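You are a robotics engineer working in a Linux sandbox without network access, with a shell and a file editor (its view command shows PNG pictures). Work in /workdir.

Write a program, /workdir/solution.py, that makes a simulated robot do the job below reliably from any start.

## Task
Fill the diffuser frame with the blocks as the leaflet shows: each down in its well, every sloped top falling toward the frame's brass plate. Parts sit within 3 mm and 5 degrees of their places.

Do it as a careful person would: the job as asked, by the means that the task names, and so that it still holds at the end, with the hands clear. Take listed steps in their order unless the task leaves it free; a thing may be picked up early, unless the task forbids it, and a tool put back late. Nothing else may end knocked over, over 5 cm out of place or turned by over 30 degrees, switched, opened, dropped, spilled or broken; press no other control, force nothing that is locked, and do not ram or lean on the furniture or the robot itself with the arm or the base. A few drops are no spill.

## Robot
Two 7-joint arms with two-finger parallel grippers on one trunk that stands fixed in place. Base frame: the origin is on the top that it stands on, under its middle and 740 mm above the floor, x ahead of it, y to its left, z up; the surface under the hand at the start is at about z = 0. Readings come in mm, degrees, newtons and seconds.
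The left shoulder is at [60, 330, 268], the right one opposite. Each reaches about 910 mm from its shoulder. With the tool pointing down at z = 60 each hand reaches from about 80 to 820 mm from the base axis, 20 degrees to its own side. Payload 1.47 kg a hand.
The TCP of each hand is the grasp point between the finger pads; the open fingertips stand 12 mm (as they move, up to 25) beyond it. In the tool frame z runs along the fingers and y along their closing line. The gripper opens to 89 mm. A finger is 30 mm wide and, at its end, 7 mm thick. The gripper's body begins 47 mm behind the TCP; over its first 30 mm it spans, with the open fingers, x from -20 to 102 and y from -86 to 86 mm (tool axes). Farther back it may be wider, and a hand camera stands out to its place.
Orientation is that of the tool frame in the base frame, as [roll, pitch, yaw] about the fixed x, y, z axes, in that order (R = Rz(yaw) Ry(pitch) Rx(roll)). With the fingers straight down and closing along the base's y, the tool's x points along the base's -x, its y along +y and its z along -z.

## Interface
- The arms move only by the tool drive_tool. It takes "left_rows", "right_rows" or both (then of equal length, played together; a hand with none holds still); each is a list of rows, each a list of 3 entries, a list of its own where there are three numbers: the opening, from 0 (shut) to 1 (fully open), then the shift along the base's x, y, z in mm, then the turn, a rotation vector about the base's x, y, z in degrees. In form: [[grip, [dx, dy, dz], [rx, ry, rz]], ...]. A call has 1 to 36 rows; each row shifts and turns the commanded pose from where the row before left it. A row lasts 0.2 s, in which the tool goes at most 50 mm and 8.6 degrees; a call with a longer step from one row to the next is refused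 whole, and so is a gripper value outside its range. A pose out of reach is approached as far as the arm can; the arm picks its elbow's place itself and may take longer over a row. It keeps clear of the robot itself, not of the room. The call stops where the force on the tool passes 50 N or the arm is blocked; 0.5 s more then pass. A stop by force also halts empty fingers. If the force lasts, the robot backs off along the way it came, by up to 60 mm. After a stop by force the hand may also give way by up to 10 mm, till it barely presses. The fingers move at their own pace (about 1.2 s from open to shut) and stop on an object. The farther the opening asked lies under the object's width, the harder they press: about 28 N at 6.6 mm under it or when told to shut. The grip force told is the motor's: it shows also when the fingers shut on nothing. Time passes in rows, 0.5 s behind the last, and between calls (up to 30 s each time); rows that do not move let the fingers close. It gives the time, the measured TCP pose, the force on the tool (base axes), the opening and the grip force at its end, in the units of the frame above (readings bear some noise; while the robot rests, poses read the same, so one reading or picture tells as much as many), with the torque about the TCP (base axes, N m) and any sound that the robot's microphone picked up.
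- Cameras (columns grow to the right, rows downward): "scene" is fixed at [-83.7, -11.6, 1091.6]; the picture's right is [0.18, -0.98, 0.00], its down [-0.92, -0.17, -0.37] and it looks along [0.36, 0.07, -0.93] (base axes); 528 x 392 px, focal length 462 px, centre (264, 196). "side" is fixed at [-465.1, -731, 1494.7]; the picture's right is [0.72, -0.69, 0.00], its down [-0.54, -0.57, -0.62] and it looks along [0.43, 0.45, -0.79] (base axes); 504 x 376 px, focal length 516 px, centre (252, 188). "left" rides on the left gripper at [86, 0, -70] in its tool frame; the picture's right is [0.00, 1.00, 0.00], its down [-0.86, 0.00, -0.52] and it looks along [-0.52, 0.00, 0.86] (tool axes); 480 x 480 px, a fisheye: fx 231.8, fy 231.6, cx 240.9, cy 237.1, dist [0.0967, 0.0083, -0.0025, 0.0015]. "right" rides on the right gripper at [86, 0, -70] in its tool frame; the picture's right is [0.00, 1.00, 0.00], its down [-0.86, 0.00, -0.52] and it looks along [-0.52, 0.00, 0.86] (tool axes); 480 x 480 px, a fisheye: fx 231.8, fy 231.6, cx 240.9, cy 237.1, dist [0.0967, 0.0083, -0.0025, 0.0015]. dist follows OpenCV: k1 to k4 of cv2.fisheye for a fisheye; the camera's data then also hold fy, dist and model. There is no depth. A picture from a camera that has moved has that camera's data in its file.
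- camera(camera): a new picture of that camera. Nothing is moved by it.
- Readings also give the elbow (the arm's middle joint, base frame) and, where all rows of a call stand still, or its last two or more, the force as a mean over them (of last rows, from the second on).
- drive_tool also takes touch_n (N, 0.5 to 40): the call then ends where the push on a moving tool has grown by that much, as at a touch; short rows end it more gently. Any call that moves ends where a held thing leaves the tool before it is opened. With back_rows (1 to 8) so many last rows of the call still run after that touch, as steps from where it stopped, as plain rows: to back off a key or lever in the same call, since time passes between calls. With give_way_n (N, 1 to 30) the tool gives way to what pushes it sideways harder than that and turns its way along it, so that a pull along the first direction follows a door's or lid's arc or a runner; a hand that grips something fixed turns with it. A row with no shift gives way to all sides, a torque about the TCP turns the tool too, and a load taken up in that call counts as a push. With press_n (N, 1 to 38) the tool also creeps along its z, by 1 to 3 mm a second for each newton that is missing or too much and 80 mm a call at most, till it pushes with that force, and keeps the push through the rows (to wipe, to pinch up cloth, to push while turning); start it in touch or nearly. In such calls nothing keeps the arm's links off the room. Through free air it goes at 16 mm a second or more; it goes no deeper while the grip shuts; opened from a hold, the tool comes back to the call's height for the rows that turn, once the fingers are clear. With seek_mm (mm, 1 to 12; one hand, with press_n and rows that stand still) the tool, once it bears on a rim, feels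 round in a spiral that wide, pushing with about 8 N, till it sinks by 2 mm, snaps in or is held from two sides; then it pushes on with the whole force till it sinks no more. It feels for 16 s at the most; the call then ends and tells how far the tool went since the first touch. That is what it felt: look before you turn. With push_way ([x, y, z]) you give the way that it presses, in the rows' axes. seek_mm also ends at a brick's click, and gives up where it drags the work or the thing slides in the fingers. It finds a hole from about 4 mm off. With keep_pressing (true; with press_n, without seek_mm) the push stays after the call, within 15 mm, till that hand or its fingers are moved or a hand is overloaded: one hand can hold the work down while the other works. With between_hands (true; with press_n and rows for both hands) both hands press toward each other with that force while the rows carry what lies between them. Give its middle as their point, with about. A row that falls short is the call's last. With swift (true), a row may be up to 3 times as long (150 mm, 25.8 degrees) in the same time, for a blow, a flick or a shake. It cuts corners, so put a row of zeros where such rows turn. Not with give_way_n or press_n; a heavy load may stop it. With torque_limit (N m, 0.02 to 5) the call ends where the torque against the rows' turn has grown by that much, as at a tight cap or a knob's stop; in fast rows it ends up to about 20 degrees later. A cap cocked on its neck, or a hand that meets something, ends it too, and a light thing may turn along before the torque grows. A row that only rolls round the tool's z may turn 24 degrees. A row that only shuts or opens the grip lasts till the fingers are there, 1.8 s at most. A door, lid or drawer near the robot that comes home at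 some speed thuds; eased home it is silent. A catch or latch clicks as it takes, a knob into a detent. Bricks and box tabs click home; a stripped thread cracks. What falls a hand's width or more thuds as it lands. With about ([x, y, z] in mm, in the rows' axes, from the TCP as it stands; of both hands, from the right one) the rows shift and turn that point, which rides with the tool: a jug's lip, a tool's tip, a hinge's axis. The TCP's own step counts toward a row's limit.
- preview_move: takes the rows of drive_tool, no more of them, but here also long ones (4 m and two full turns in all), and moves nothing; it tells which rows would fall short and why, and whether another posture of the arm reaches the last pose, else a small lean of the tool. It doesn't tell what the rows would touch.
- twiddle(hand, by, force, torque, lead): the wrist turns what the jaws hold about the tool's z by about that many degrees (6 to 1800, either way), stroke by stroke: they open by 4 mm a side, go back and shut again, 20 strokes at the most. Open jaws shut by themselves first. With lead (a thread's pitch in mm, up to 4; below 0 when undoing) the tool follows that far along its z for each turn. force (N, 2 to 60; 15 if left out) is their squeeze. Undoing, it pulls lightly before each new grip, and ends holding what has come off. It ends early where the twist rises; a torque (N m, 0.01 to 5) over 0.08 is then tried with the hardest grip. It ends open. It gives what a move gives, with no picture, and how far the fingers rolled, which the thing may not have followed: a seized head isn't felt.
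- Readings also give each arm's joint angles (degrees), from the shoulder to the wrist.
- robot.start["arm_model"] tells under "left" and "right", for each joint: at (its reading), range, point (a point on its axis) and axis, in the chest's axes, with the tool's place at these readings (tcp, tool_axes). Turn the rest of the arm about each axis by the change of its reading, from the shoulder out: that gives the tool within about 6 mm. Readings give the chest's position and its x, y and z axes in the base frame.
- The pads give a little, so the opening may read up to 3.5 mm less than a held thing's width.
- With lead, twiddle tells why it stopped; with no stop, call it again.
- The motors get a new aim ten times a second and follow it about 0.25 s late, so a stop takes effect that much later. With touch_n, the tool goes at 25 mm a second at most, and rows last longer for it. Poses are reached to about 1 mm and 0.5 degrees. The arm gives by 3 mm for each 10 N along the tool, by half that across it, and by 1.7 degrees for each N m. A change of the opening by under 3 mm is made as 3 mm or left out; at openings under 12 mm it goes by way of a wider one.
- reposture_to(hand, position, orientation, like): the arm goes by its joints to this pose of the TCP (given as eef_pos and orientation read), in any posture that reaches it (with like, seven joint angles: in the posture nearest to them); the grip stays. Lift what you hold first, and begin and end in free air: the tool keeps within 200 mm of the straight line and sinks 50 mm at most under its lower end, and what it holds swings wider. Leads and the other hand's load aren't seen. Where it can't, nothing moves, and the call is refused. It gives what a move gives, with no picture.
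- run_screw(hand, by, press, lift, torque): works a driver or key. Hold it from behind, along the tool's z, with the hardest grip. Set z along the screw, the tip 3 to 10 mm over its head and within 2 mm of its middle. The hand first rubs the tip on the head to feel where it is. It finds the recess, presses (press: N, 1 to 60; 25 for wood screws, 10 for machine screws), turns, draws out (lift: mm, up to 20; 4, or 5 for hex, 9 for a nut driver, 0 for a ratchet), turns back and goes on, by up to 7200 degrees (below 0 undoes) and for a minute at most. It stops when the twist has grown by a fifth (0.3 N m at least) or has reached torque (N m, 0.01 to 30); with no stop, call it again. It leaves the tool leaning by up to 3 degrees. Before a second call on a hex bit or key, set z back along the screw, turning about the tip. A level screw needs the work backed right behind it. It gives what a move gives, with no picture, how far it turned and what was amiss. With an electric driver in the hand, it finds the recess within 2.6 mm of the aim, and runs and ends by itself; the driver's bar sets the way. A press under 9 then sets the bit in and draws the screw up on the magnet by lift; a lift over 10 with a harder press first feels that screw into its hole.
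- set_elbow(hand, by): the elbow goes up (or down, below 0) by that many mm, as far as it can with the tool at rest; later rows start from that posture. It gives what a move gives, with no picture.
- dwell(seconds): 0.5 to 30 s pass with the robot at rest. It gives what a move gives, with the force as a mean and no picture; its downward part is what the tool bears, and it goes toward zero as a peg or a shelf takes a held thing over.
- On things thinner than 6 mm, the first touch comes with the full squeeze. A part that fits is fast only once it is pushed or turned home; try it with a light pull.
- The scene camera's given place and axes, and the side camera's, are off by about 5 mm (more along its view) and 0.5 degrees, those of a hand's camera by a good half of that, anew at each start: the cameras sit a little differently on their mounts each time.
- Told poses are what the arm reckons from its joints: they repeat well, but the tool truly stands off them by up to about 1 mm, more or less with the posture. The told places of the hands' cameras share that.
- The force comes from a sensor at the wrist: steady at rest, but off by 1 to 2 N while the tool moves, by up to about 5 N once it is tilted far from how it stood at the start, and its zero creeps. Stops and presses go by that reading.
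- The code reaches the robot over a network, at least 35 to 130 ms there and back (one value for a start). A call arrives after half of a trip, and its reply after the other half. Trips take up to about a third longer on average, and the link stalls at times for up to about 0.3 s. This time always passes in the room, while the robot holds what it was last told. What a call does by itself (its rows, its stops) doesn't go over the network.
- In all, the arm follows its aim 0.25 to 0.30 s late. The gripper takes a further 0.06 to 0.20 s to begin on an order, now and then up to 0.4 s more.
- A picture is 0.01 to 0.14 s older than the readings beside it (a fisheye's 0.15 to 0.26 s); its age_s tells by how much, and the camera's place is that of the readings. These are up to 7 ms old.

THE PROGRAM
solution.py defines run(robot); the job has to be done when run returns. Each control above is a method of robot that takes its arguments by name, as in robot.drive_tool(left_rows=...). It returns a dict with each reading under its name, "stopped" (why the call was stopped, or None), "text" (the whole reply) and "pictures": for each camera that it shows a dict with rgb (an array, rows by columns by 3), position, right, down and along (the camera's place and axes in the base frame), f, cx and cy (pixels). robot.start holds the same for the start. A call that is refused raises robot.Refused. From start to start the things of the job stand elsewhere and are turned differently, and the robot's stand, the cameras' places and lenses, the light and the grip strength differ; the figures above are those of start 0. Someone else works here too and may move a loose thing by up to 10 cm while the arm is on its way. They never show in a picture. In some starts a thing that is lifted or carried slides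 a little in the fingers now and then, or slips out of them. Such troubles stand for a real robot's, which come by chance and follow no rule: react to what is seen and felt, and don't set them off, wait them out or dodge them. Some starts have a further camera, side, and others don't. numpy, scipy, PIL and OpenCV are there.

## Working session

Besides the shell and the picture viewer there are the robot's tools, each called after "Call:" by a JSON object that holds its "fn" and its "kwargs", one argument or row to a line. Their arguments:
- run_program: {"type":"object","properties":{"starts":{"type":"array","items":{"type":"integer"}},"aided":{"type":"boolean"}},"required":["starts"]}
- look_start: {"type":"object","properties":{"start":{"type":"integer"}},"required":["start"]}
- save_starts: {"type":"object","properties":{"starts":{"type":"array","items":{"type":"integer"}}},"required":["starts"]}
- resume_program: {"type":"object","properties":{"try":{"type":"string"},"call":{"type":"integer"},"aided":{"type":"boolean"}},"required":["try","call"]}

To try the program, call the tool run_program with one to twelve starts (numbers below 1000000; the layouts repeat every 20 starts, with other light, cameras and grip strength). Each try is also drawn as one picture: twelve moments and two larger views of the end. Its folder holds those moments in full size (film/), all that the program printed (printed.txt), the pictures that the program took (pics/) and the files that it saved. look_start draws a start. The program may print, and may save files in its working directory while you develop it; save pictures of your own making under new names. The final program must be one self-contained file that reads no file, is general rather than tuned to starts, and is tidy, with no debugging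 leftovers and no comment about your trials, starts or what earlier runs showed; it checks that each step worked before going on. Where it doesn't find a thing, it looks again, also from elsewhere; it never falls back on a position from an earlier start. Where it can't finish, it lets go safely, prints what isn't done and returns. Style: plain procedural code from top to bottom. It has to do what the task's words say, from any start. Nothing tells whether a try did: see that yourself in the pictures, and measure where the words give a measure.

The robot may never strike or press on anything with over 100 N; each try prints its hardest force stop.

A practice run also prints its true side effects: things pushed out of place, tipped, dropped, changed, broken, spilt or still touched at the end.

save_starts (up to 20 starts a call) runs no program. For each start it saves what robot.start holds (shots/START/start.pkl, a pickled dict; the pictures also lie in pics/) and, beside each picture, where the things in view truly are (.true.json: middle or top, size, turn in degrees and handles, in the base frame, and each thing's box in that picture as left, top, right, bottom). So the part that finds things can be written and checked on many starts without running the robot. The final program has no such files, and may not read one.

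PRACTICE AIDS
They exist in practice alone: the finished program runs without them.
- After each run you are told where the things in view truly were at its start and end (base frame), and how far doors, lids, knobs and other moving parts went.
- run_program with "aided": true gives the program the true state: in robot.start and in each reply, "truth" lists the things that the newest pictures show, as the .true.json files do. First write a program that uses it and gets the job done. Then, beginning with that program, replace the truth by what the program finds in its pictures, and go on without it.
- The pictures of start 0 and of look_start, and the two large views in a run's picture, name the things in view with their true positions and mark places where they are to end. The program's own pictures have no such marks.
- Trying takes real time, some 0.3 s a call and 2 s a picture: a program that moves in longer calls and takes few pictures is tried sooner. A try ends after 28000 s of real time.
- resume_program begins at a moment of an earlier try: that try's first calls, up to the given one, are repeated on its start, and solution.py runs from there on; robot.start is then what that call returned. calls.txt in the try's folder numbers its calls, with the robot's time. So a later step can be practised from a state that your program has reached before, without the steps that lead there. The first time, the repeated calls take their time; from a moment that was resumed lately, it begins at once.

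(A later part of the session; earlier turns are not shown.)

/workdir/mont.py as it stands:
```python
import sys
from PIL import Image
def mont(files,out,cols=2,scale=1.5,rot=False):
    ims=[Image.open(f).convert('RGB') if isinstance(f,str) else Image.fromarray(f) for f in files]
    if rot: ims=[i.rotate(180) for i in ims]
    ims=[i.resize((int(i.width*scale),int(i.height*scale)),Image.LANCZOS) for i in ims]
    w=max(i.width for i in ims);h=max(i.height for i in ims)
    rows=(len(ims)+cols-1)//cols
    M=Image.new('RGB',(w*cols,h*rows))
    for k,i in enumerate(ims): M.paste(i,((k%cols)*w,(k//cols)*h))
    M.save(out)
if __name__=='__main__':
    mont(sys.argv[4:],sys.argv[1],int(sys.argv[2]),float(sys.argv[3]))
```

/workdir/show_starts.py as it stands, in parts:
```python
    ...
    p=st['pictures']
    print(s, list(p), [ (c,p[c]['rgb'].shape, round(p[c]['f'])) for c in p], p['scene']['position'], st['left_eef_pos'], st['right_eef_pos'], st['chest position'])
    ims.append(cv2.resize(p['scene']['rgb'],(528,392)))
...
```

View /workdir/pics/a.png

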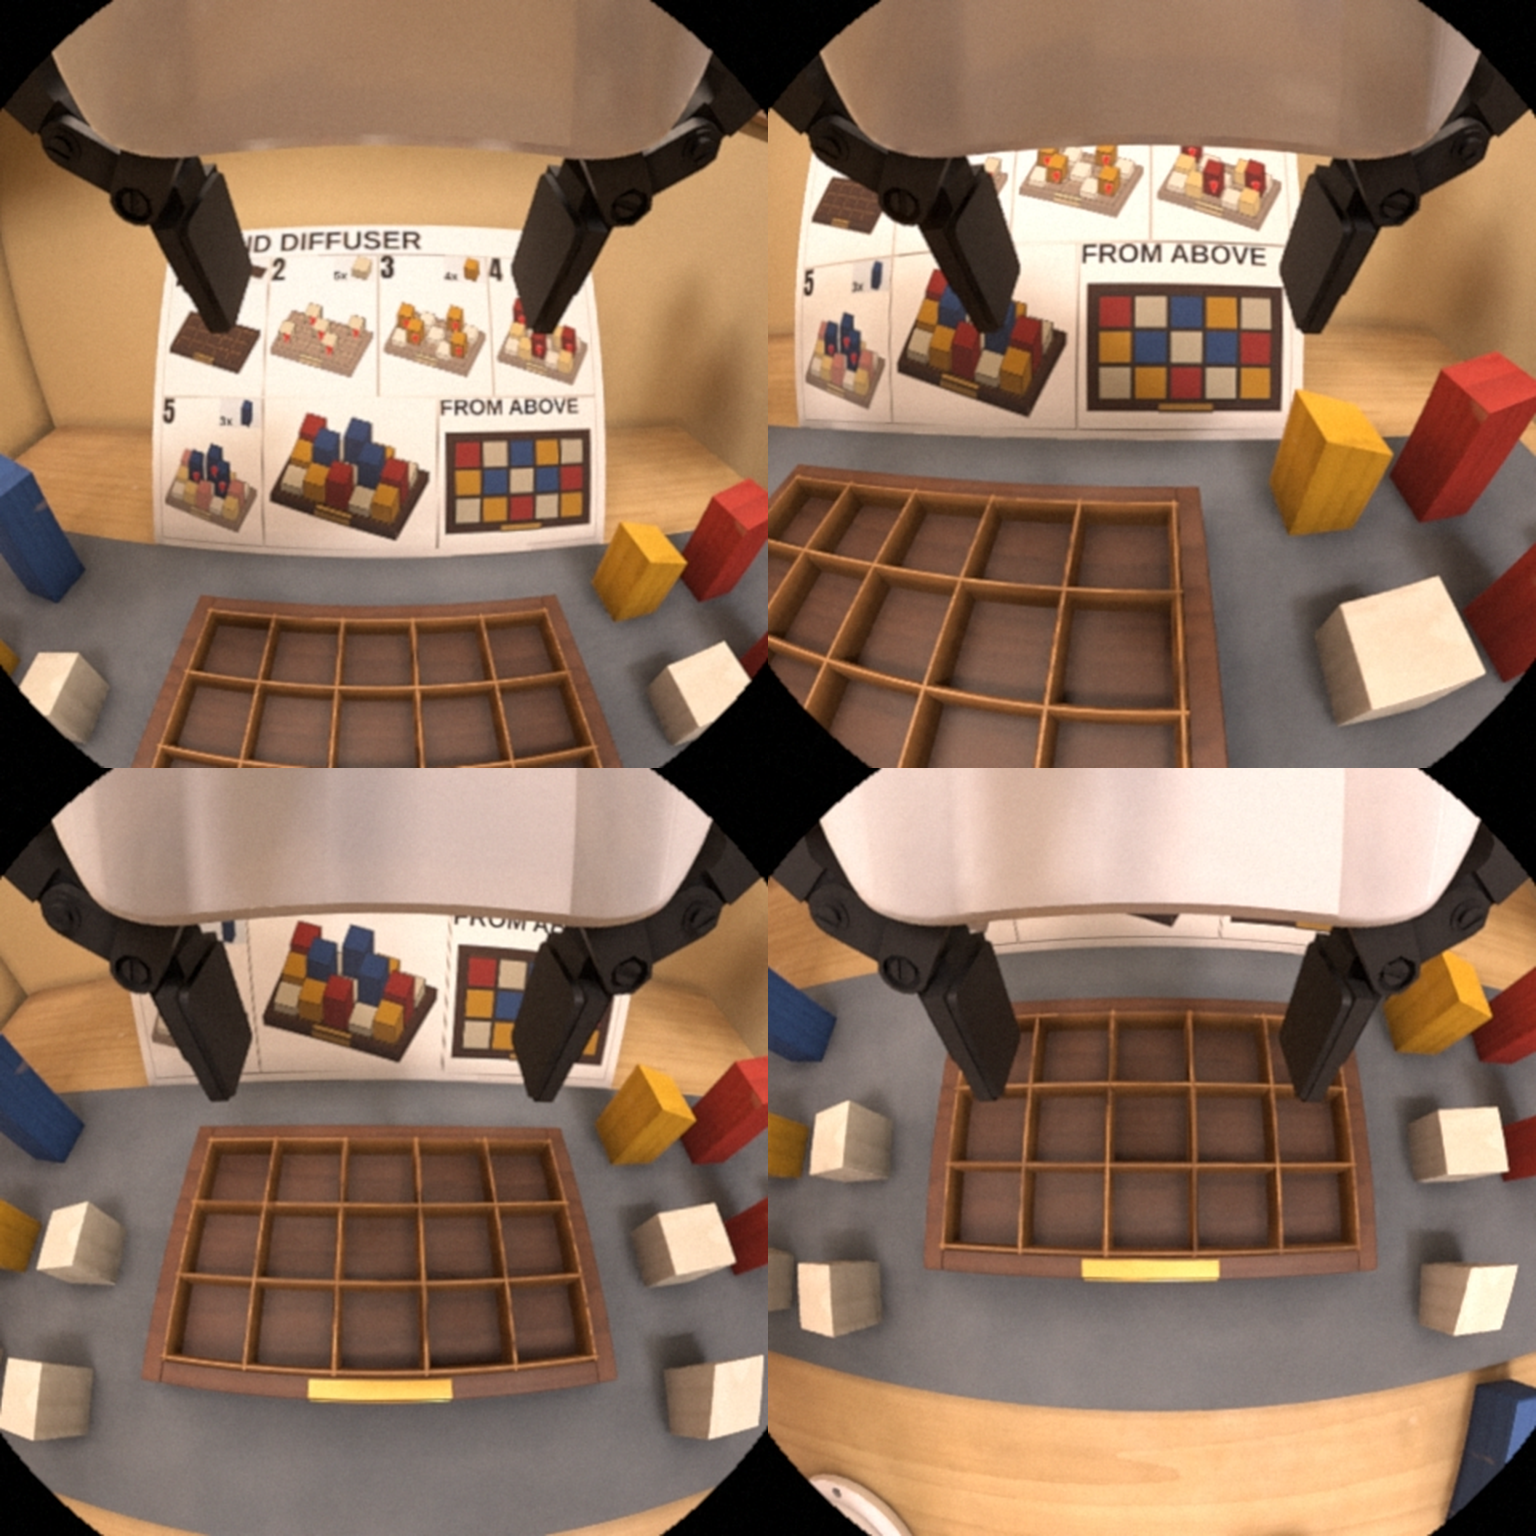

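View /workdir/pics/b.png

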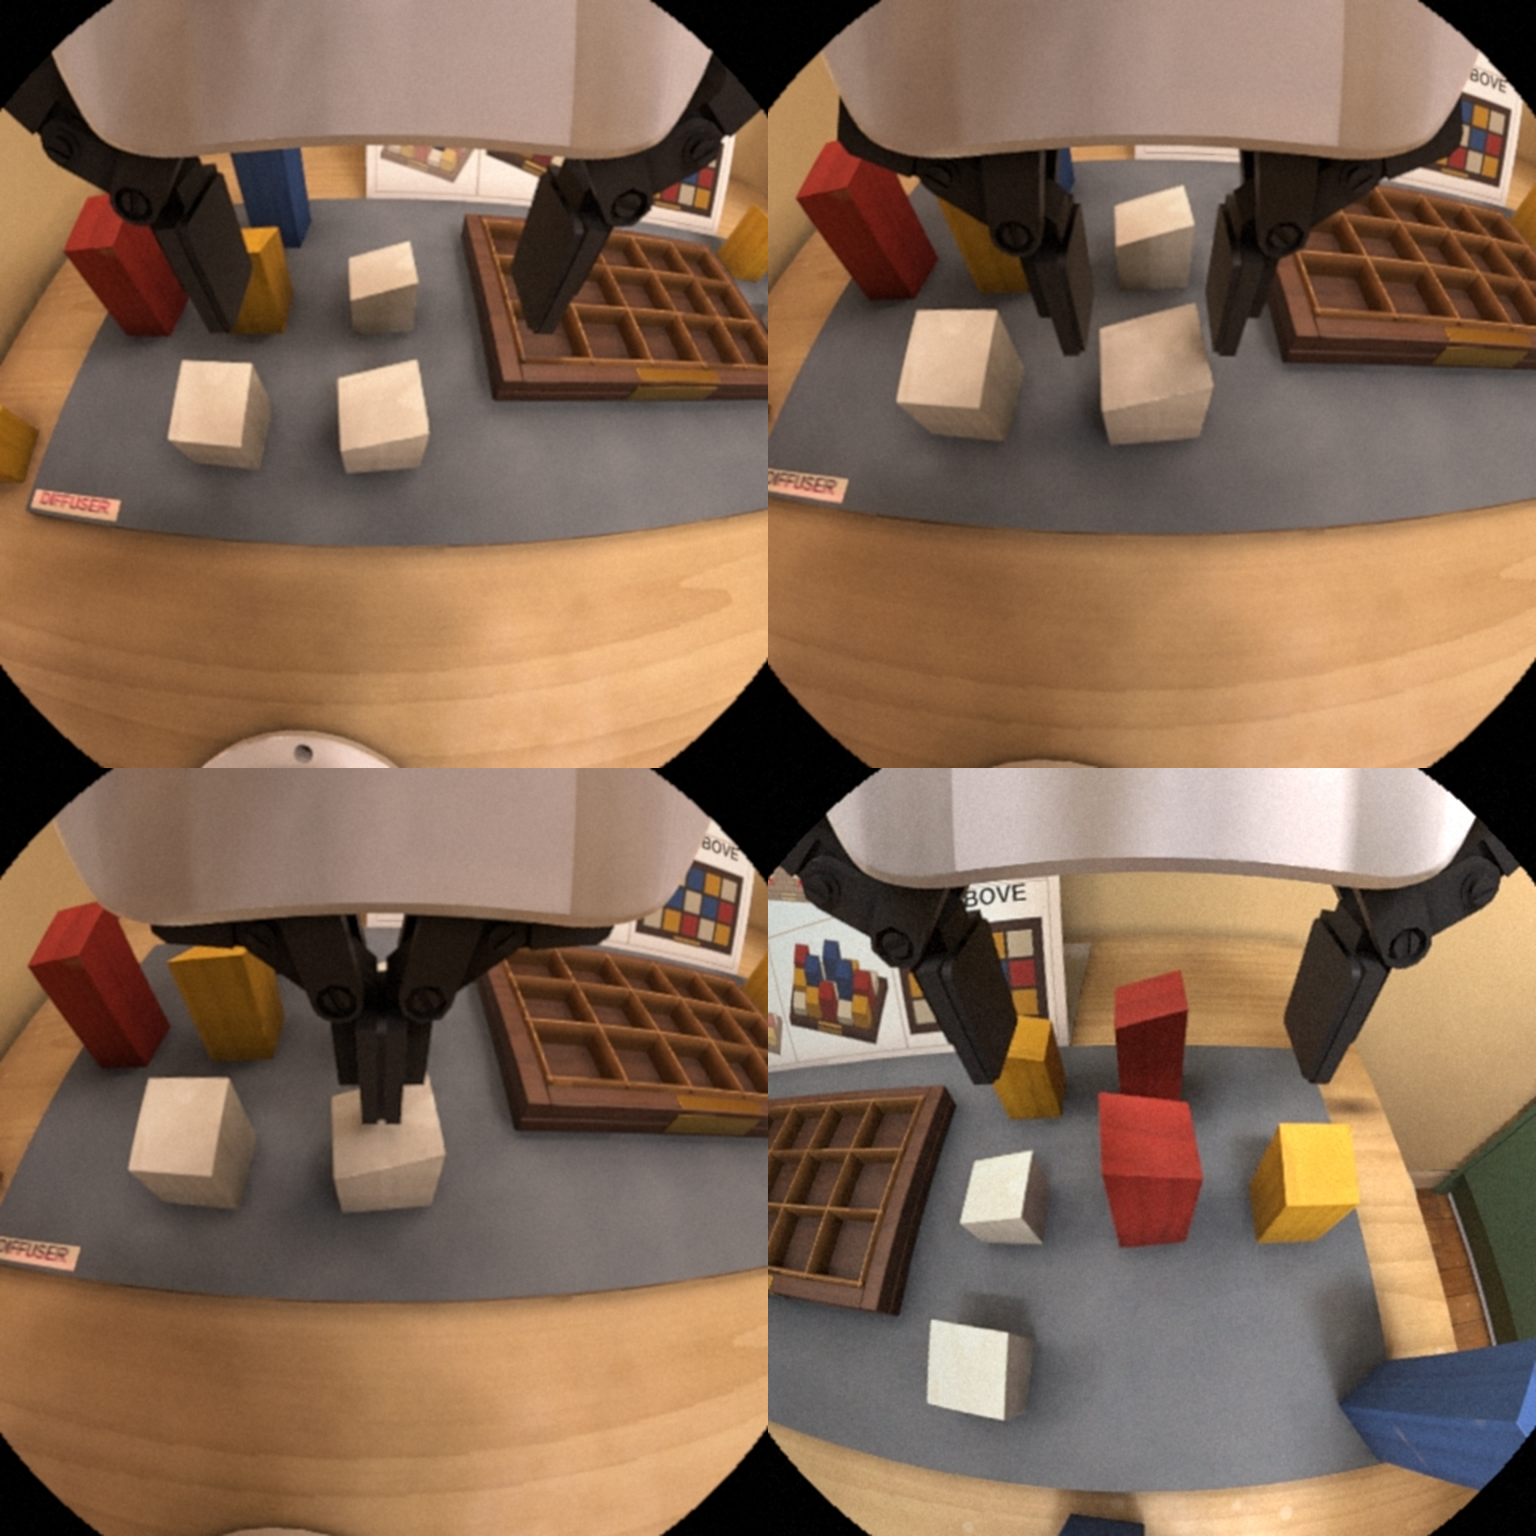

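```bash
cd /workdir; cat > dev.py <<'E'
import numpy as np, cv2, pickle, json, glob
from scipy.spatial.transform import Rotation as Rot
from PIL import Image
def start(s): return pickle.load(open(f'/workdir/shots/{s}/start.pkl','rb'))
def truth(s):
    th={}
    for f in glob.glob(f'/workdir/shots/{s}/pics/*.true.json'):
        for t in json.load(open(f))['things']: th[tuple(t['centre'])]=t
    return list(th.values())
def proj(p,P):
    P=np.asarray(P,float)
    c=(P-p['position'])@np.array([p['right'],p['down'],p['along']]).T
    if p.get('model')=='fisheye':
        r=np.hypot(c[...,0],c[...,1])+1e-9; t=np.arctan2(r,c[...,2]); k=p['dist']
        td=t*(1+k[0]*t**2+k[1]*t**4+k[2]*t**6+k[3]*t**8)
        return np.stack([p['cx']+p['f']*td*c[...,0]/r,p['cy']+p['fy']*td*c[...,1]/r],-1)
    return np.stack([p['cx']+p['f']*c[...,0]/c[...,2],p['cy']+p['f']*c[...,1]/c[...,2]],-1)
def warp(p,P):
    uv=proj(p,P).astype(np.float32)
    return cv2.remap(p['rgb'],uv[...,0],uv[...,1],cv2.INTER_CUBIC)
def top(p,x0,x1,y0,y1,z,res,grid=100):
    X,Y=np.meshgrid(np.arange(x1,x0,-res),np.arange(y1,y0,-res),indexing='ij')
    im=warp(p,np.stack([X,Y,0*X+z],-1))
    if grid:
        for x in range(int(np.ceil(x0/grid)*grid),int(x1),grid):
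            r=int((x1-x)/res); im[r,::3]=(0,255,255); cv2.putText(im,str(x),(2,r-2),0,0.4,(0,255,255))
        for y in range(int(np.ceil(y0/grid)*grid),int(y1),grid):
            r=int((y1-y)/res); im[::3,min(r,im.shape[1]-1)]=(0,255,255); cv2.putText(im,str(y),(r+2,10),0,0.4,(0,255,255))
    return im
E
python3 -c "
from dev import *
from mont import mont
mont([top(start(s)['pictures'][c],-400,1000,-800,900,0,2.2) for s,c in [(0,'scene'),(0,'side'),(12,'scene'),(6,'side')]],'pics/a.png',2,1)
mont([start(s)['pictures']['side']['rgb'] for s in [1,5,9,11,16,18]],'pics/b.png',2,1.5)
for s in range(20): print(s,start(s)['pictures']['side']['position'])
"
```

```text
0 [-465.1 -731.  1494.7]
1 [-671.5 -726.1 1340.8]
2 [  497.3 -1033.3  1380.1]
3 [-399.5 -575.9 1065.1]
4 [-423.7 -543.7 1039.3]
5 [ 295.8 -498.9  893.9]
6 [  480.9 -1021.5  1593.5]
7 [-313.4 -598.4 1177.1]
8 [ -104.6 -1299.2  1225.9]
9 [ 317.6 -592.2  859.8]
10 [-568.7  959.8 1497.3]
11 [ 146.3 -743.4  805. ]
12 [  196.  -1437.7  1171.6]
13 [-447.8 -721.1 1444.5]
14 [-276.9 -602.  1116. ]
15 [ 315.4 -804.8  732.3]
16 [  50.7 -546.4  827.2]
17 [-456.6 -780.5 1399. ]
18 [ 180.7 -664.8  732.1]
19 [  -48.5 -1327.7  1179.5]
```

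View /workdir/pics/a.png

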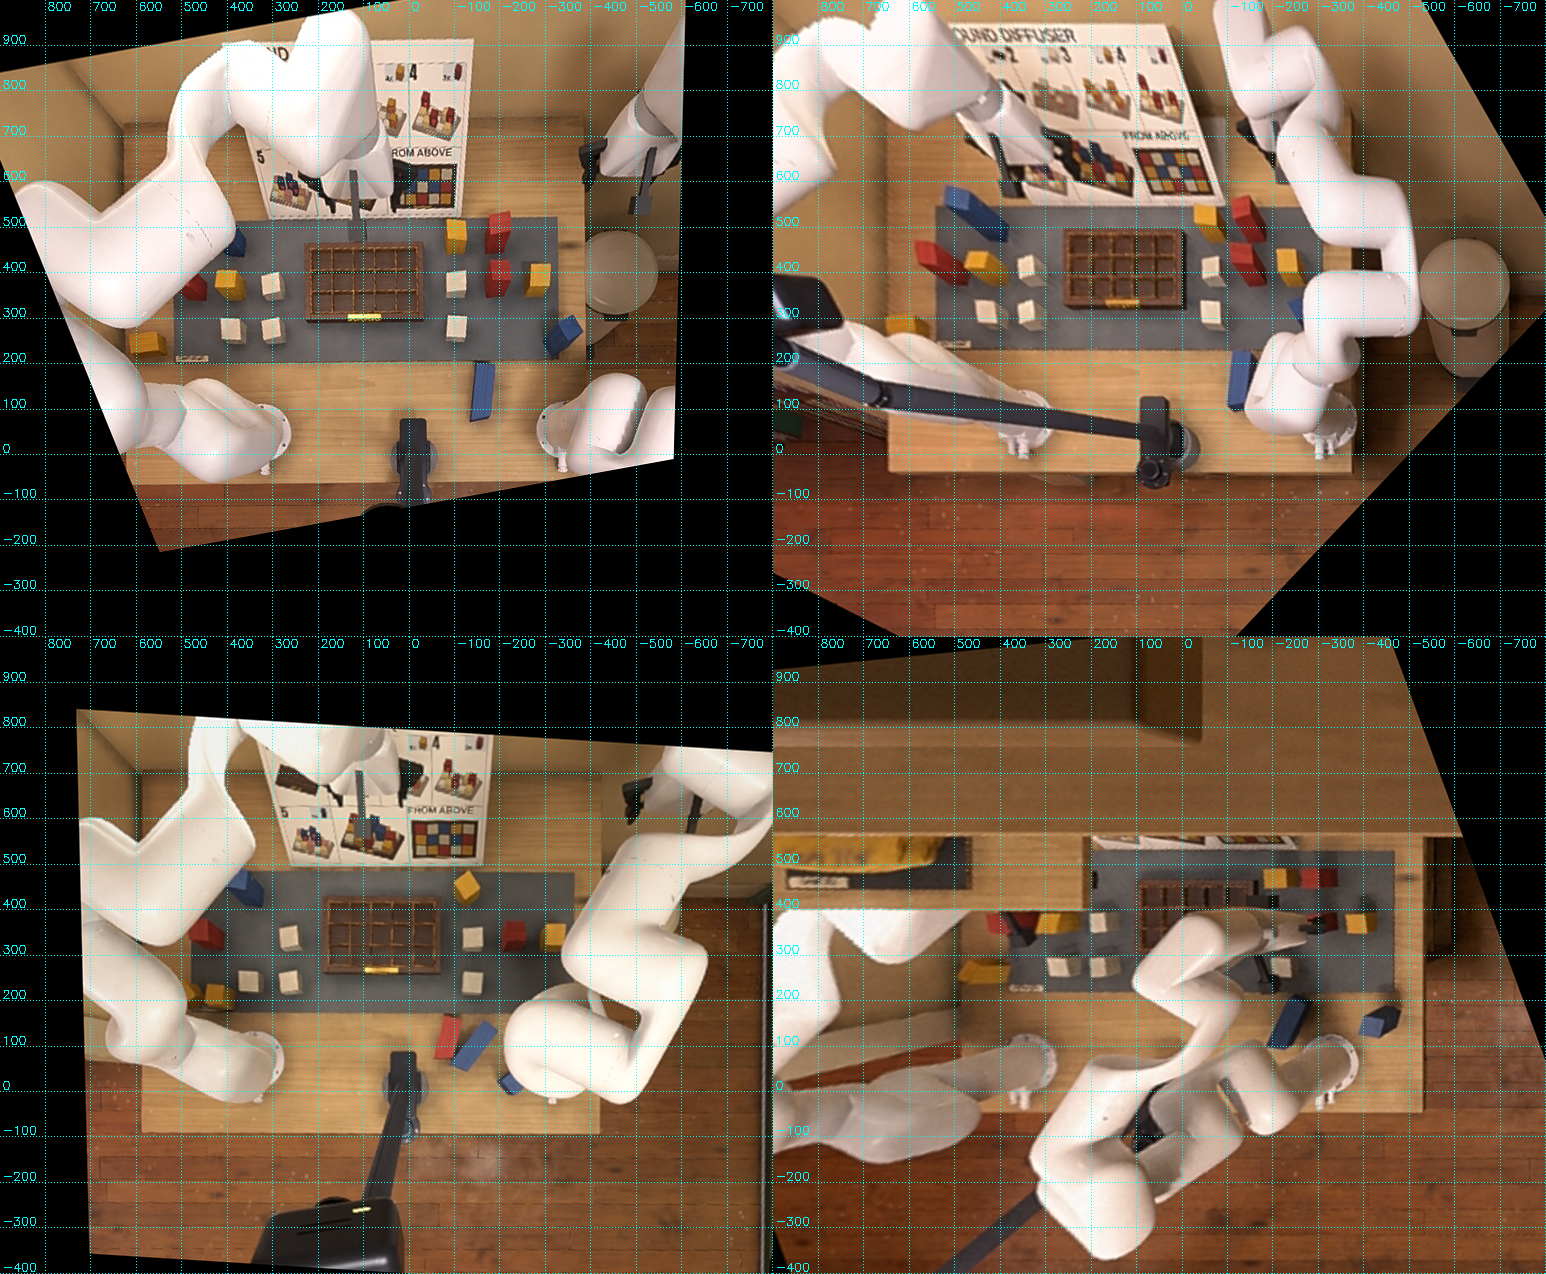

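View /workdir/pics/b.png

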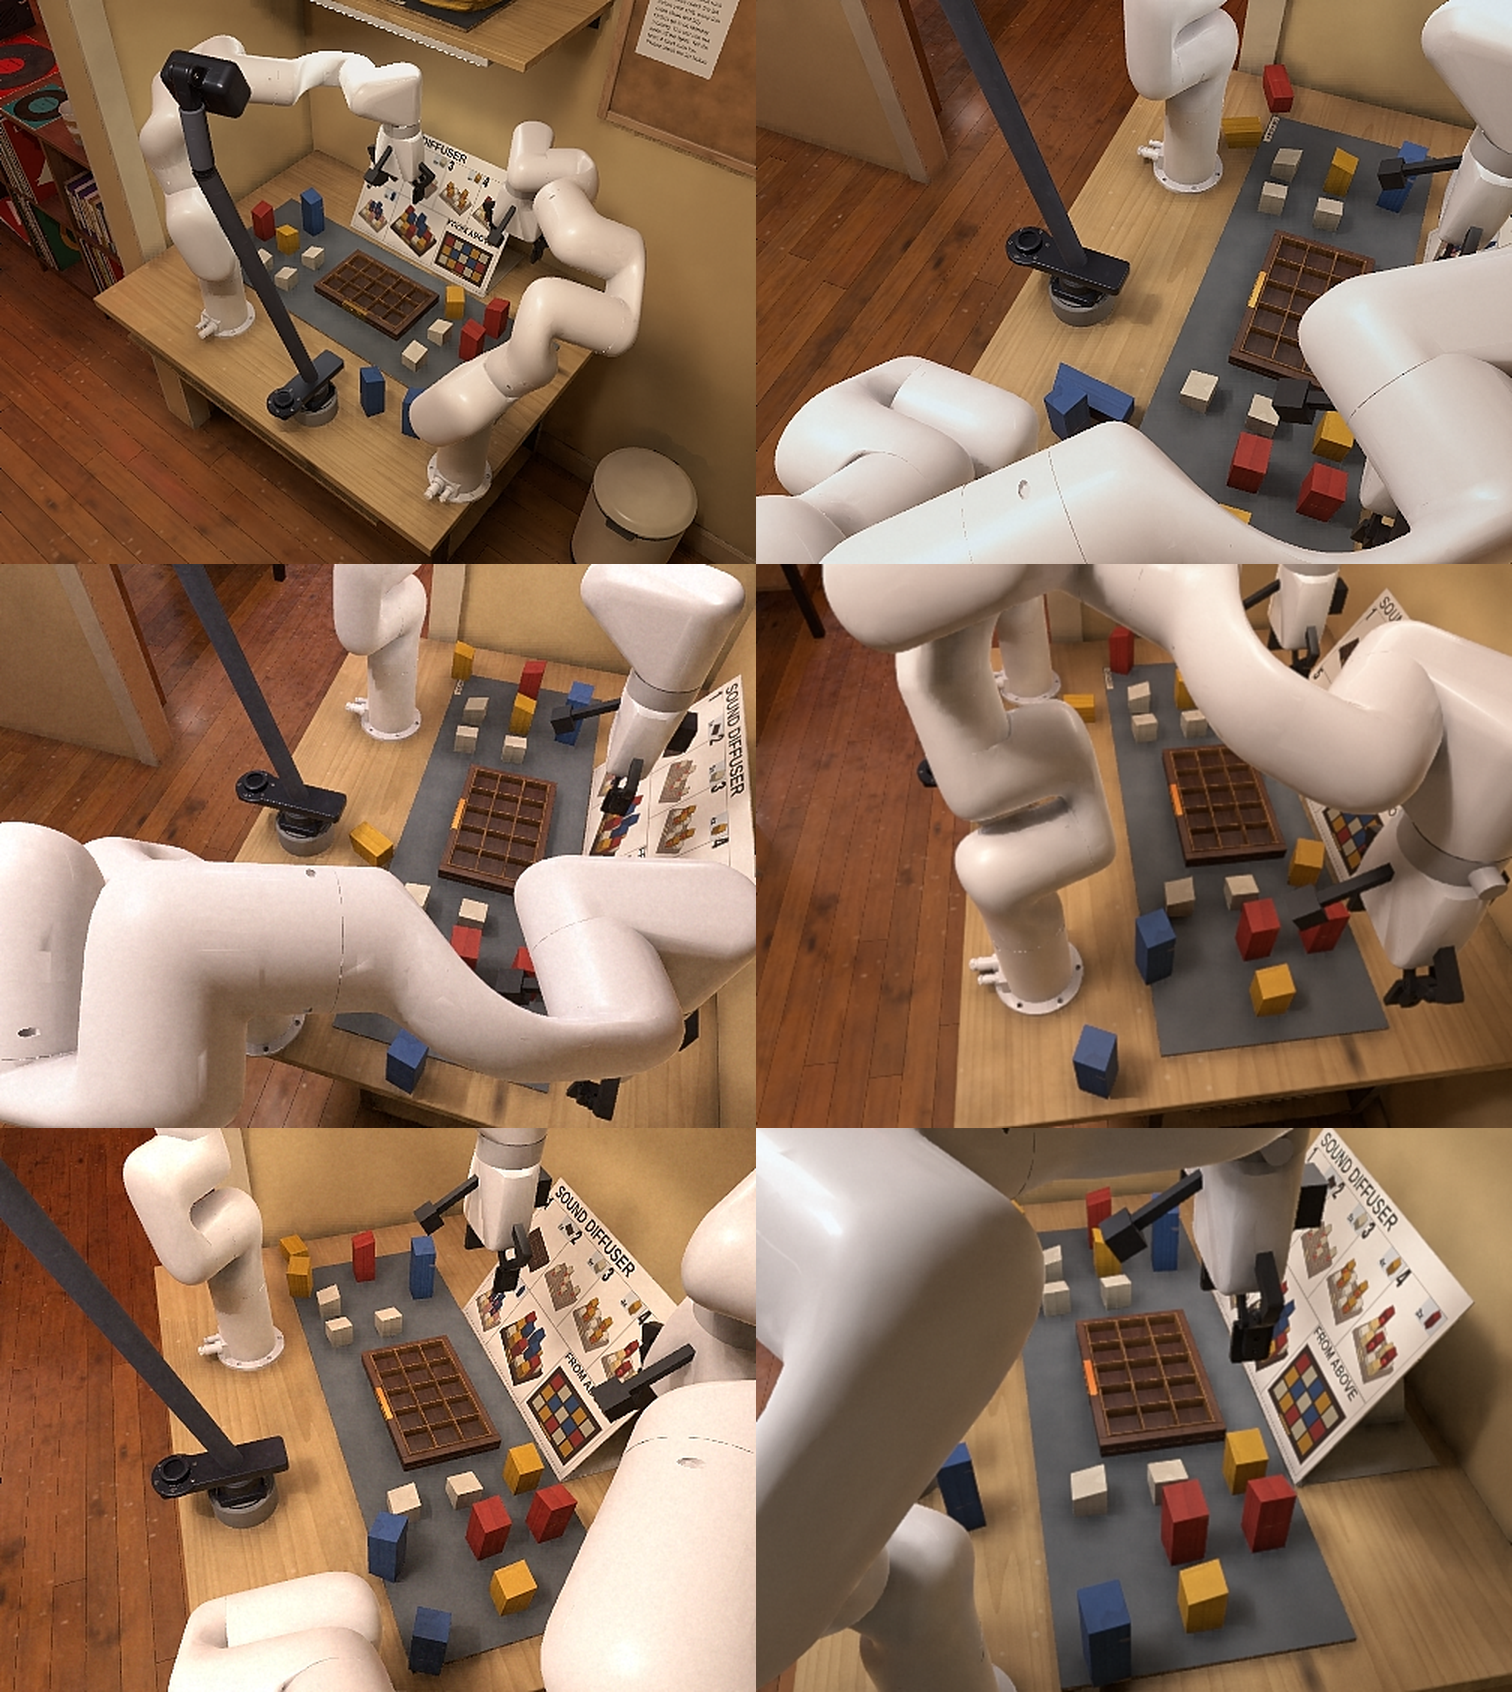

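```bash
cd /workdir; cat > kin0.py <<'E'
import numpy as np
def skew(a): return np.array([[0,-a[2],a[1]],[a[2],0,-a[0]],[-a[1],a[0],0]])
def arm(st,h):
    m=st['arm_model'][h]; c=np.array(st['chest position'])
    ax=np.array(m['axis']); ax/=np.linalg.norm(ax,axis=1)[:,None]
    u,s,vt=np.linalg.svd(np.array(m['tool_axes']).T)
    return dict(at=np.radians(m['at']),rng=np.radians(m['range']),pt=np.array(m['point'])+c,ax=ax,tcp=np.array(m['tcp'])+c,R=u@vt)
def fk(A,q):
    q=np.atleast_2d(q); n=len(q); R=np.tile(np.eye(3),(n,1,1)); t=np.zeros((n,3)); P=[];X=[]
    for j in range(7):
        P.append(R@A['pt'][j]+t); X.append(R@A['ax'][j])
        K=skew(A['ax'][j]); d=(q[:,j]-A['at'][j])[:,None,None]
        Rj=np.eye(3)+np.sin(d)*K+(1-np.cos(d))*(K@K)
        R=R@Rj; t=P[-1]-R@A['pt'][j]
    return np.stack(P,1),np.stack(X,1),R@A['tcp']+t,R@A['R']
E
python3 - <<'E'
from dev import *; from kin0 import *
np.set_printoptions(precision=2,suppress=True,linewidth=150)
st=start(0)
for h in ['left','right']:
    A=arm(st,h); P,X,p,R=fk(A,np.zeros(7)); print(h);print(P[0]);print(X[0]);print(p,R)
for s in range(1,20):
    s2=start(s)
    print(s,*[ (fk(arm(st,h),np.radians(s2[h+'_joint angles']))[2][0]-s2[h+'_eef_pos'], np.array(s2[h+'_joint angles']).round()) for h in ['left','right']])
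E
```

```text
left
[[  60.    330.2   268.1 ]
 [  60.    330.2   268.1 ]
 [  59.99  330.23  561.16]
 [ 112.5   330.25  561.13]
 [  34.91  330.17  903.57]
 [  34.91  330.17  903.57]
 [ -41.11  330.19 1000.59]]
[[ 0.  0. -1.]
 [ 0.  1.  0.]
 [ 0. -0. -1.]
 [ 0.  1.  0.]
 [ 0.  0. -1.]
 [ 0.  1.  0.]
 [ 0.  0. -1.]]
[[ -41.08  330.18 1150.4 ]] [[[-1. -0. -0.]
  [ 0. -1. -0.]
  [-0. -0.  1.]]]
right
[[  60.   -329.8   268.1 ]
 [  60.   -329.8   268.1 ]
 [  60.   -329.83  561.09]
 [ 112.51 -329.84  561.13]
 [  35.02 -329.84  903.62]
 [  35.02 -329.84  903.62]
 [ -41.03 -329.83 1000.61]]
[[ 0.  0.  1.]
 [-0.  1.  0.]
 [ 0.  0.  1.]
 [ 0.  1. -0.]
 [ 0.  0.  1.]
 [ 0.  1.  0.]
 [-0.  0.  1.]]
[[ -41.08 -329.85 1150.41]] [[[-1. -0. -0.]
  [ 0. -1.  0.]
  [-0.  0.  1.]]]
1 (array([-0.31, -0.12, -0.4 ]), array([  40.,  -14.,   -2.,  117.,   -0.,   77., -142.])) (array([-0.14,  0.41,  0.51]), array([  81.,  -30.,  -49.,  126.,  -23.,   76., -139.]))
2 (array([0.6 , 0.11, 0.38]), array([  13.,    5.,   17.,   91.,   -2.,   84., -150.])) (array([-0.33,  0.38,  0.32]), array([  72.,  -46.,  -43.,  132.,  -29.,   85., -139.]))
3 (array([-0.21,  0.26,  0.  ]), array([  43.,  -17.,   -6.,  112.,   -2.,   84., -143.])) (array([-0.02, -0.25,  0.2 ]), array([  88.,  -45.,  -52.,  117.,  -34.,   94., -137.]))
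4 (array([ 0.16, -0.25,  0.6 ]), array([  43.,   -9.,  -14.,  120.,   -2.,   69., -150.])) (array([ 0.09,  0.09, -0.22]), array([  72.,  -46.,  -43.,  132.,  -29.,   86., -139.]))
5 (array([ 0.24, -0.1 ,  0.26]), array([  28.,   -2.,    4.,  112.,    0.,   70., -148.])) (array([ 0.12, -0.23,  0.42]), array([  90.,  -47.,  -51.,  116.,  -35.,   97., -135.]))
6 (array([0.41, 0.48, 0.23]), array([  26.,   10.,   15.,   88.,   -3.,   82., -138.])) (array([-0.34,  0.29,  0.02]), array([-55., -35.,  31., 128.,  17.,  83., 150.]))
7 (array([-0.03, -0.13,  0.31]), array([  45.,  -15.,   -7.,  116.,   -2.,   78., -141.])) (array([0.22, 0.3 , 0.26]), array([ 105.,  -38.,  -89.,  111.,  -40.,   74., -151.]))
8 (array([-0.45,  0.28,  0.09]), array([  44.,    3.,    5.,  105.,   -0.,   72., -132.])) (array([-0.25, -0.01,  0.27]), array([-57., -37.,  32., 124.,  18.,  89., 149.]))
9 (array([0.25, 0.16, 0.03]), array([  23.,    5.,   14.,  106.,   -1.,   70., -142.])) (array([-0.06,  0.03, -0.  ]), array([  73.,  -35.,  -61.,  125.,  -31.,   76., -155.]))
10 (array([-0.35,  0.02,  0.21]), array([  28.,   -4.,    3.,  114.,    0.,   71., -150.])) (array([ 0.2 , -0.46,  0.05]), array([  78.,  -36.,  -48.,  130.,  -27.,   78., -138.]))
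11 (array([0.48, 0.15, 0.57]), array([  32.,    9.,    8.,  100.,   -1.,   71., -140.])) (array([-0.46,  0.15, -0.15]), array([-68., -24.,  35., 122.,  14.,  78., 142.]))
12 (array([-0.19,  0.09,  0.28]), array([  28.,    3.,    9.,   94.,   -0.,   82., -144.])) (array([ 0.04,  0.67, -0.06]), array([-69., -27.,  43., 116.,  18.,  85., 149.]))
13 (array([-0.39,  0.16,  0.01]), array([  32.,   -8.,    8.,  112.,    1.,   76., -140.])) (array([-0.  , -0.  ,  0.54]), array([  74.,  -42.,  -46.,  132.,  -29.,   81., -138.]))
14 (array([-0.16,  0.11,  0.06]), array([  28.,   -1.,    4.,  114.,    0.,   67., -148.])) (array([-0.16,  0.11,  0.22]), array([  73.,  -42.,  -41.,  125.,  -26.,   90., -139.]))
15 (array([-0.25,  0.18, -0.29]), array([  26.,    5.,   11.,   91.,   -1.,   83., -142.])) (array([-0.04,  0.19,  0.58]), array([-62., -12.,  42., 114.,   8.,  75., 158.]))
16 (array([0.44, 0.06, 0.8 ]), array([  46.,  -12.,   -7.,  114.,   -1.,   77., -140.])) (array([-0.12, -0.06,  0.05]), array([  88.,  -45.,  -52.,  114.,  -34.,   96., -138.]))
17 (array([0.23, 0.32, 0.25]), array([  44.,  -10.,  -16.,  117.,   -3.,   72., -150.])) (array([-0.02,  0.29,  0.29]), array([  98.,  -43.,  -60.,  119.,  -36.,   87., -131.]))
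18 (array([-0.38, -0.3 , -0.16]), array([  46.,  -12.,   -7.,  117.,   -1.,   75., -140.])) (array([-0.1 ,  0.59,  0.42]), array([  62.,  -34.,  -24.,  124.,  -13.,   87., -138.]))
19 (array([-0.06,  0.55, -0.39]), array([  28.,    7.,   11.,   88.,   -1.,   85., -141.])) (array([0.22, 0.26, 0.37]), array([ -38.,   38.,   54.,   81.,  -31.,   76., -162.]))
```

```bash
cd /workdir; cat > carve.py <<'E'
from dev import *; from kin0 import *
from mont import mont
PT=np.array([[0,0,268],[0,0,268],[0,0,561],[52.5,0,561],[-25,0,903.5],[-25,0,903.5],[-101,0,1000.5]])
AX=np.array([[0,0,1],[0,1,0]]*3+[[0,0,1]],float)
def frames(h,q):
    q=np.radians(q)*(np.array([-1,1,-1,1,-1,1,-1]) if h=='left' else 1)
    R=np.eye(3); t=np.array([60,330 if h=='left' else -330,0.]); out=[(R,t)]
    for j in range(7):
        P=R@PT[j]+t; R=R@Rot.from_rotvec(AX[j]*q[j]).as_matrix(); t=P-R@PT[j]; out.append((R,t))
    return out
if __name__=='__main__':
  views=[]
  for s in range(20):
    st=start(s)
    for c in ['scene','side']:
        p=st['pictures'][c]; im=cv2.GaussianBlur(p['rgb'],(0,0),0.8).astype(float)
        b=im[...,2]/(im[...,0]+1); 
        m=((b>0.60)&(im[...,0]>105)&(im[...,0]>im[...,2]-25)).astype(np.float32)
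        views.append((st,p,m))
  boxes=[((-110,110),(-110,110),(0,200)),((-110,110),(-130,130),(120,350)),((-110,110),(-130,130),(190,530)),((-90,130),(-130,130),(430,650)),((-110,130),(-130,130),(480,760)),((-110,110),(-130,130),(680,980)),((-180,60),(-130,130),(820,1030)),((-230,10),(-130,130),(980,1190))]
  ims=[]
  for k,b in enumerate(boxes):
    g=np.stack(np.meshgrid(*[np.arange(*r,4.) for r in b],indexing='ij'),-1); sh=g.shape[:3]; g=g.reshape(-1,3)
    S=np.zeros(len(g));N=np.zeros(len(g))
    for st,p,m in views:
        for h in ['left','right']:
            R,t=frames(h,st[h+'_joint angles'])[k]
            uv=np.rint(proj(p,g@R.T+t)).astype(int); ok=(uv[:,0]>=0)&(uv[:,1]>=0)&(uv[:,0]<m.shape[1])&(uv[:,1]<m.shape[0])
            S[ok]+=m[uv[ok,1],uv[ok,0]]; N+=ok
    V=(S/(N+1e-9)).reshape(sh)
    thr=np.percentile(V,99)
    row=[]
    for ax,(i,j) in [(1,(0,2)),(0,(1,2))]:
        im=np.clip((V.max(ax)/thr-0.6)/0.4,0,1).T[::-1]
        im=cv2.resize((im*255).astype(np.uint8),None,fx=5,fy=5,interpolation=0); im=cv2.applyColorMap(im,cv2.COLORMAP_JET)[...,::-1].copy()
        for v in range(-250,1300,50):
            x=int((v-b[i][0])*1.25); 
            if 0<=x<im.shape[1]: im[::3,x]=0; cv2.putText(im,str(v),(x,10),0,0.35,(255,255,255))
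            y=im.shape[0]-int((v-b[j][0])*1.25)
            if 0<=y<im.shape[0]: im[y,::3]=0; cv2.putText(im,str(v),(0,y),0,0.35,(255,255,255))
        cv2.putText(im,f'L{k} '+'xy'[i],(40,30),0,0.5,(255,255,255))
        ims.append(im)
  mont(ims,'pics/a.png',4,1)
E
python3 carve.py
```

```text
(no output)
```

View /workdir/pics/a.png

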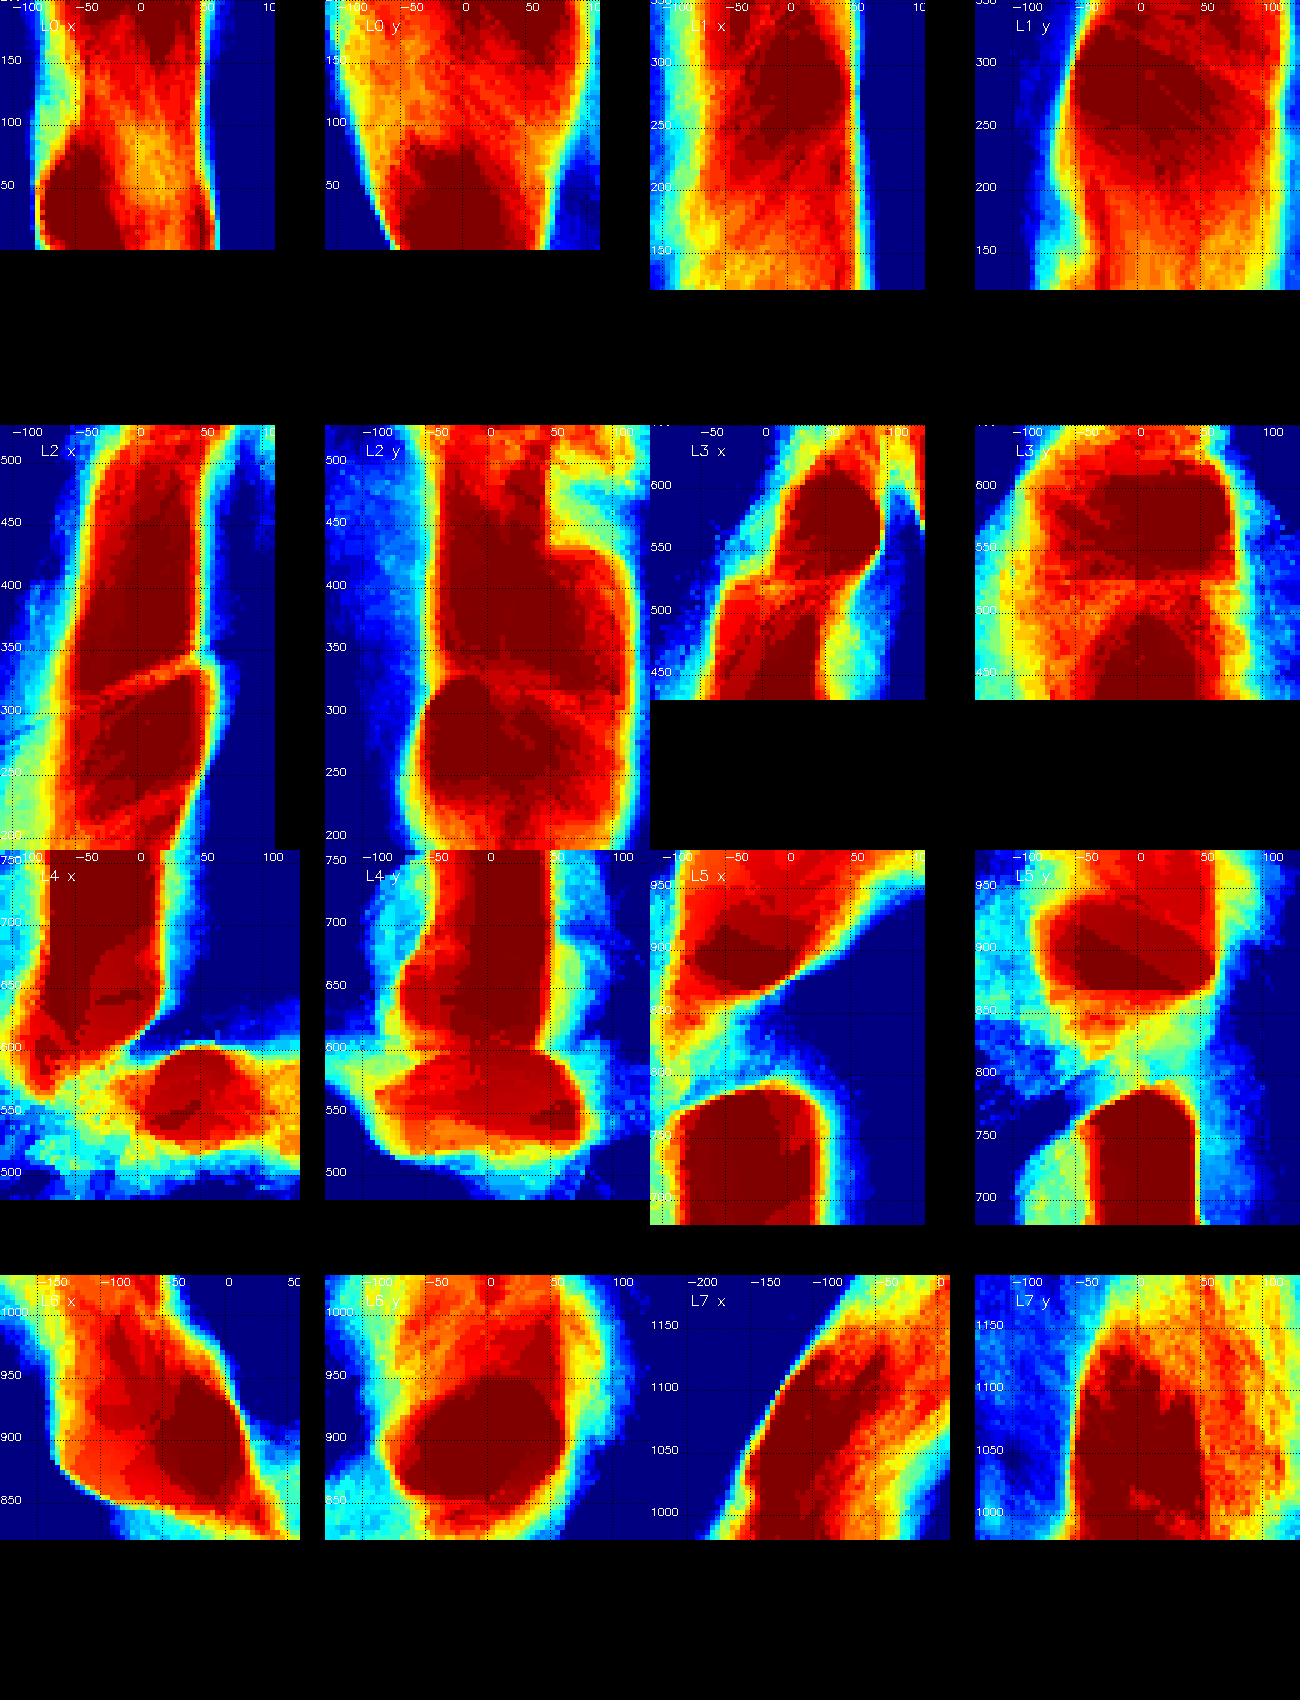

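```bash
cd /workdir; cat > ov.py <<'E'
from carve import *
CAPS=[(0,(0,0,40),(0,0,155),46),(1,(0,0,155),(0,0,268),46),(1,(0,-10,268),(0,65,268),48),
(2,(0,70,268),(0,70,385),46),(2,(0,70,385),(0,0,385),46),(2,(0,0,385),(0,0,480),44),
(3,(0,0,480),(35,20,545),44),(3,(52.5,-50,561),(52.5,35,561),44),
(4,(52.5,-55,561),(-25,-50,640),42),(4,(-25,-50,640),(-25,0,645),44),(4,(-25,0,645),(-25,0,750),44),
(5,(-25,0,750),(-25,-55,860),36),(5,(-25,-50,903),(-25,20,903),40),
(6,(-25,25,903),(-101,10,890),40),(6,(-101,0,890),(-101,0,1000),42)]
BOX=[((-37,-37,-150),(37,37,-100)),((-22,-55,-100),(22,55,-47)),((70,-15,-90),(102,15,-55)),((-15,44,-30),(15,52,12)),((-15,-52,-30),(15,-44,12)),((-20,-86,-77),(20,86,-47))]
def ov(p,st,sc=2):
    im=cv2.resize(p['rgb'],None,fx=sc,fy=sc,interpolation=cv2.INTER_CUBIC)
    for h in ['left','right']:
        F=frames(h,st[h+'_joint angles']); m=np.zeros(im.shape[:2],np.uint8)
        for k,a,b,r in CAPS:
            for u in np.linspace(0,1,8):
                c=F[k][0]@(np.array(a)*(1-u)+np.array(b)*u)+F[k][1]; d=(c-p['position'])@p['along']
                uv=proj(p,c)*sc; cv2.circle(m,(int(uv[0]),int(uv[1])),int(r*p['f']*sc/d*(np.linalg.norm(c-p['position'])/d)**.5),1,-1)
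        cs,_=cv2.findContours(m,cv2.RETR_LIST,cv2.CHAIN_APPROX_NONE); cv2.drawContours(im,cs,-1,(0,255,0),1)
        R=Rot.from_euler('xyz',st[h+'_orientation'],degrees=True).as_matrix(); t=np.array(st[h+'_eef_pos'])
        for lo,hi in BOX:
            C=np.array([[(lo,hi)[i][0],(lo,hi)[j][1],(lo,hi)[k][2]] for i in(0,1) for j in (0,1) for k in(0,1)])
            uv=(proj(p,C@R.T+t)*sc).astype(np.int32); cv2.polylines(im,[cv2.convexHull(uv)],True,(0,255,255),1)
    return im
if __name__=='__main__':
    mont([ov(start(s)['pictures'][c],start(s),1.6) for s,c in [(1,'side'),(6,'side'),(5,'scene'),(11,'side'),(18,'side'),(12,'side')]],'pics/a.png',2,1)
E
python3 ov.py
```

```text
(no output)
```

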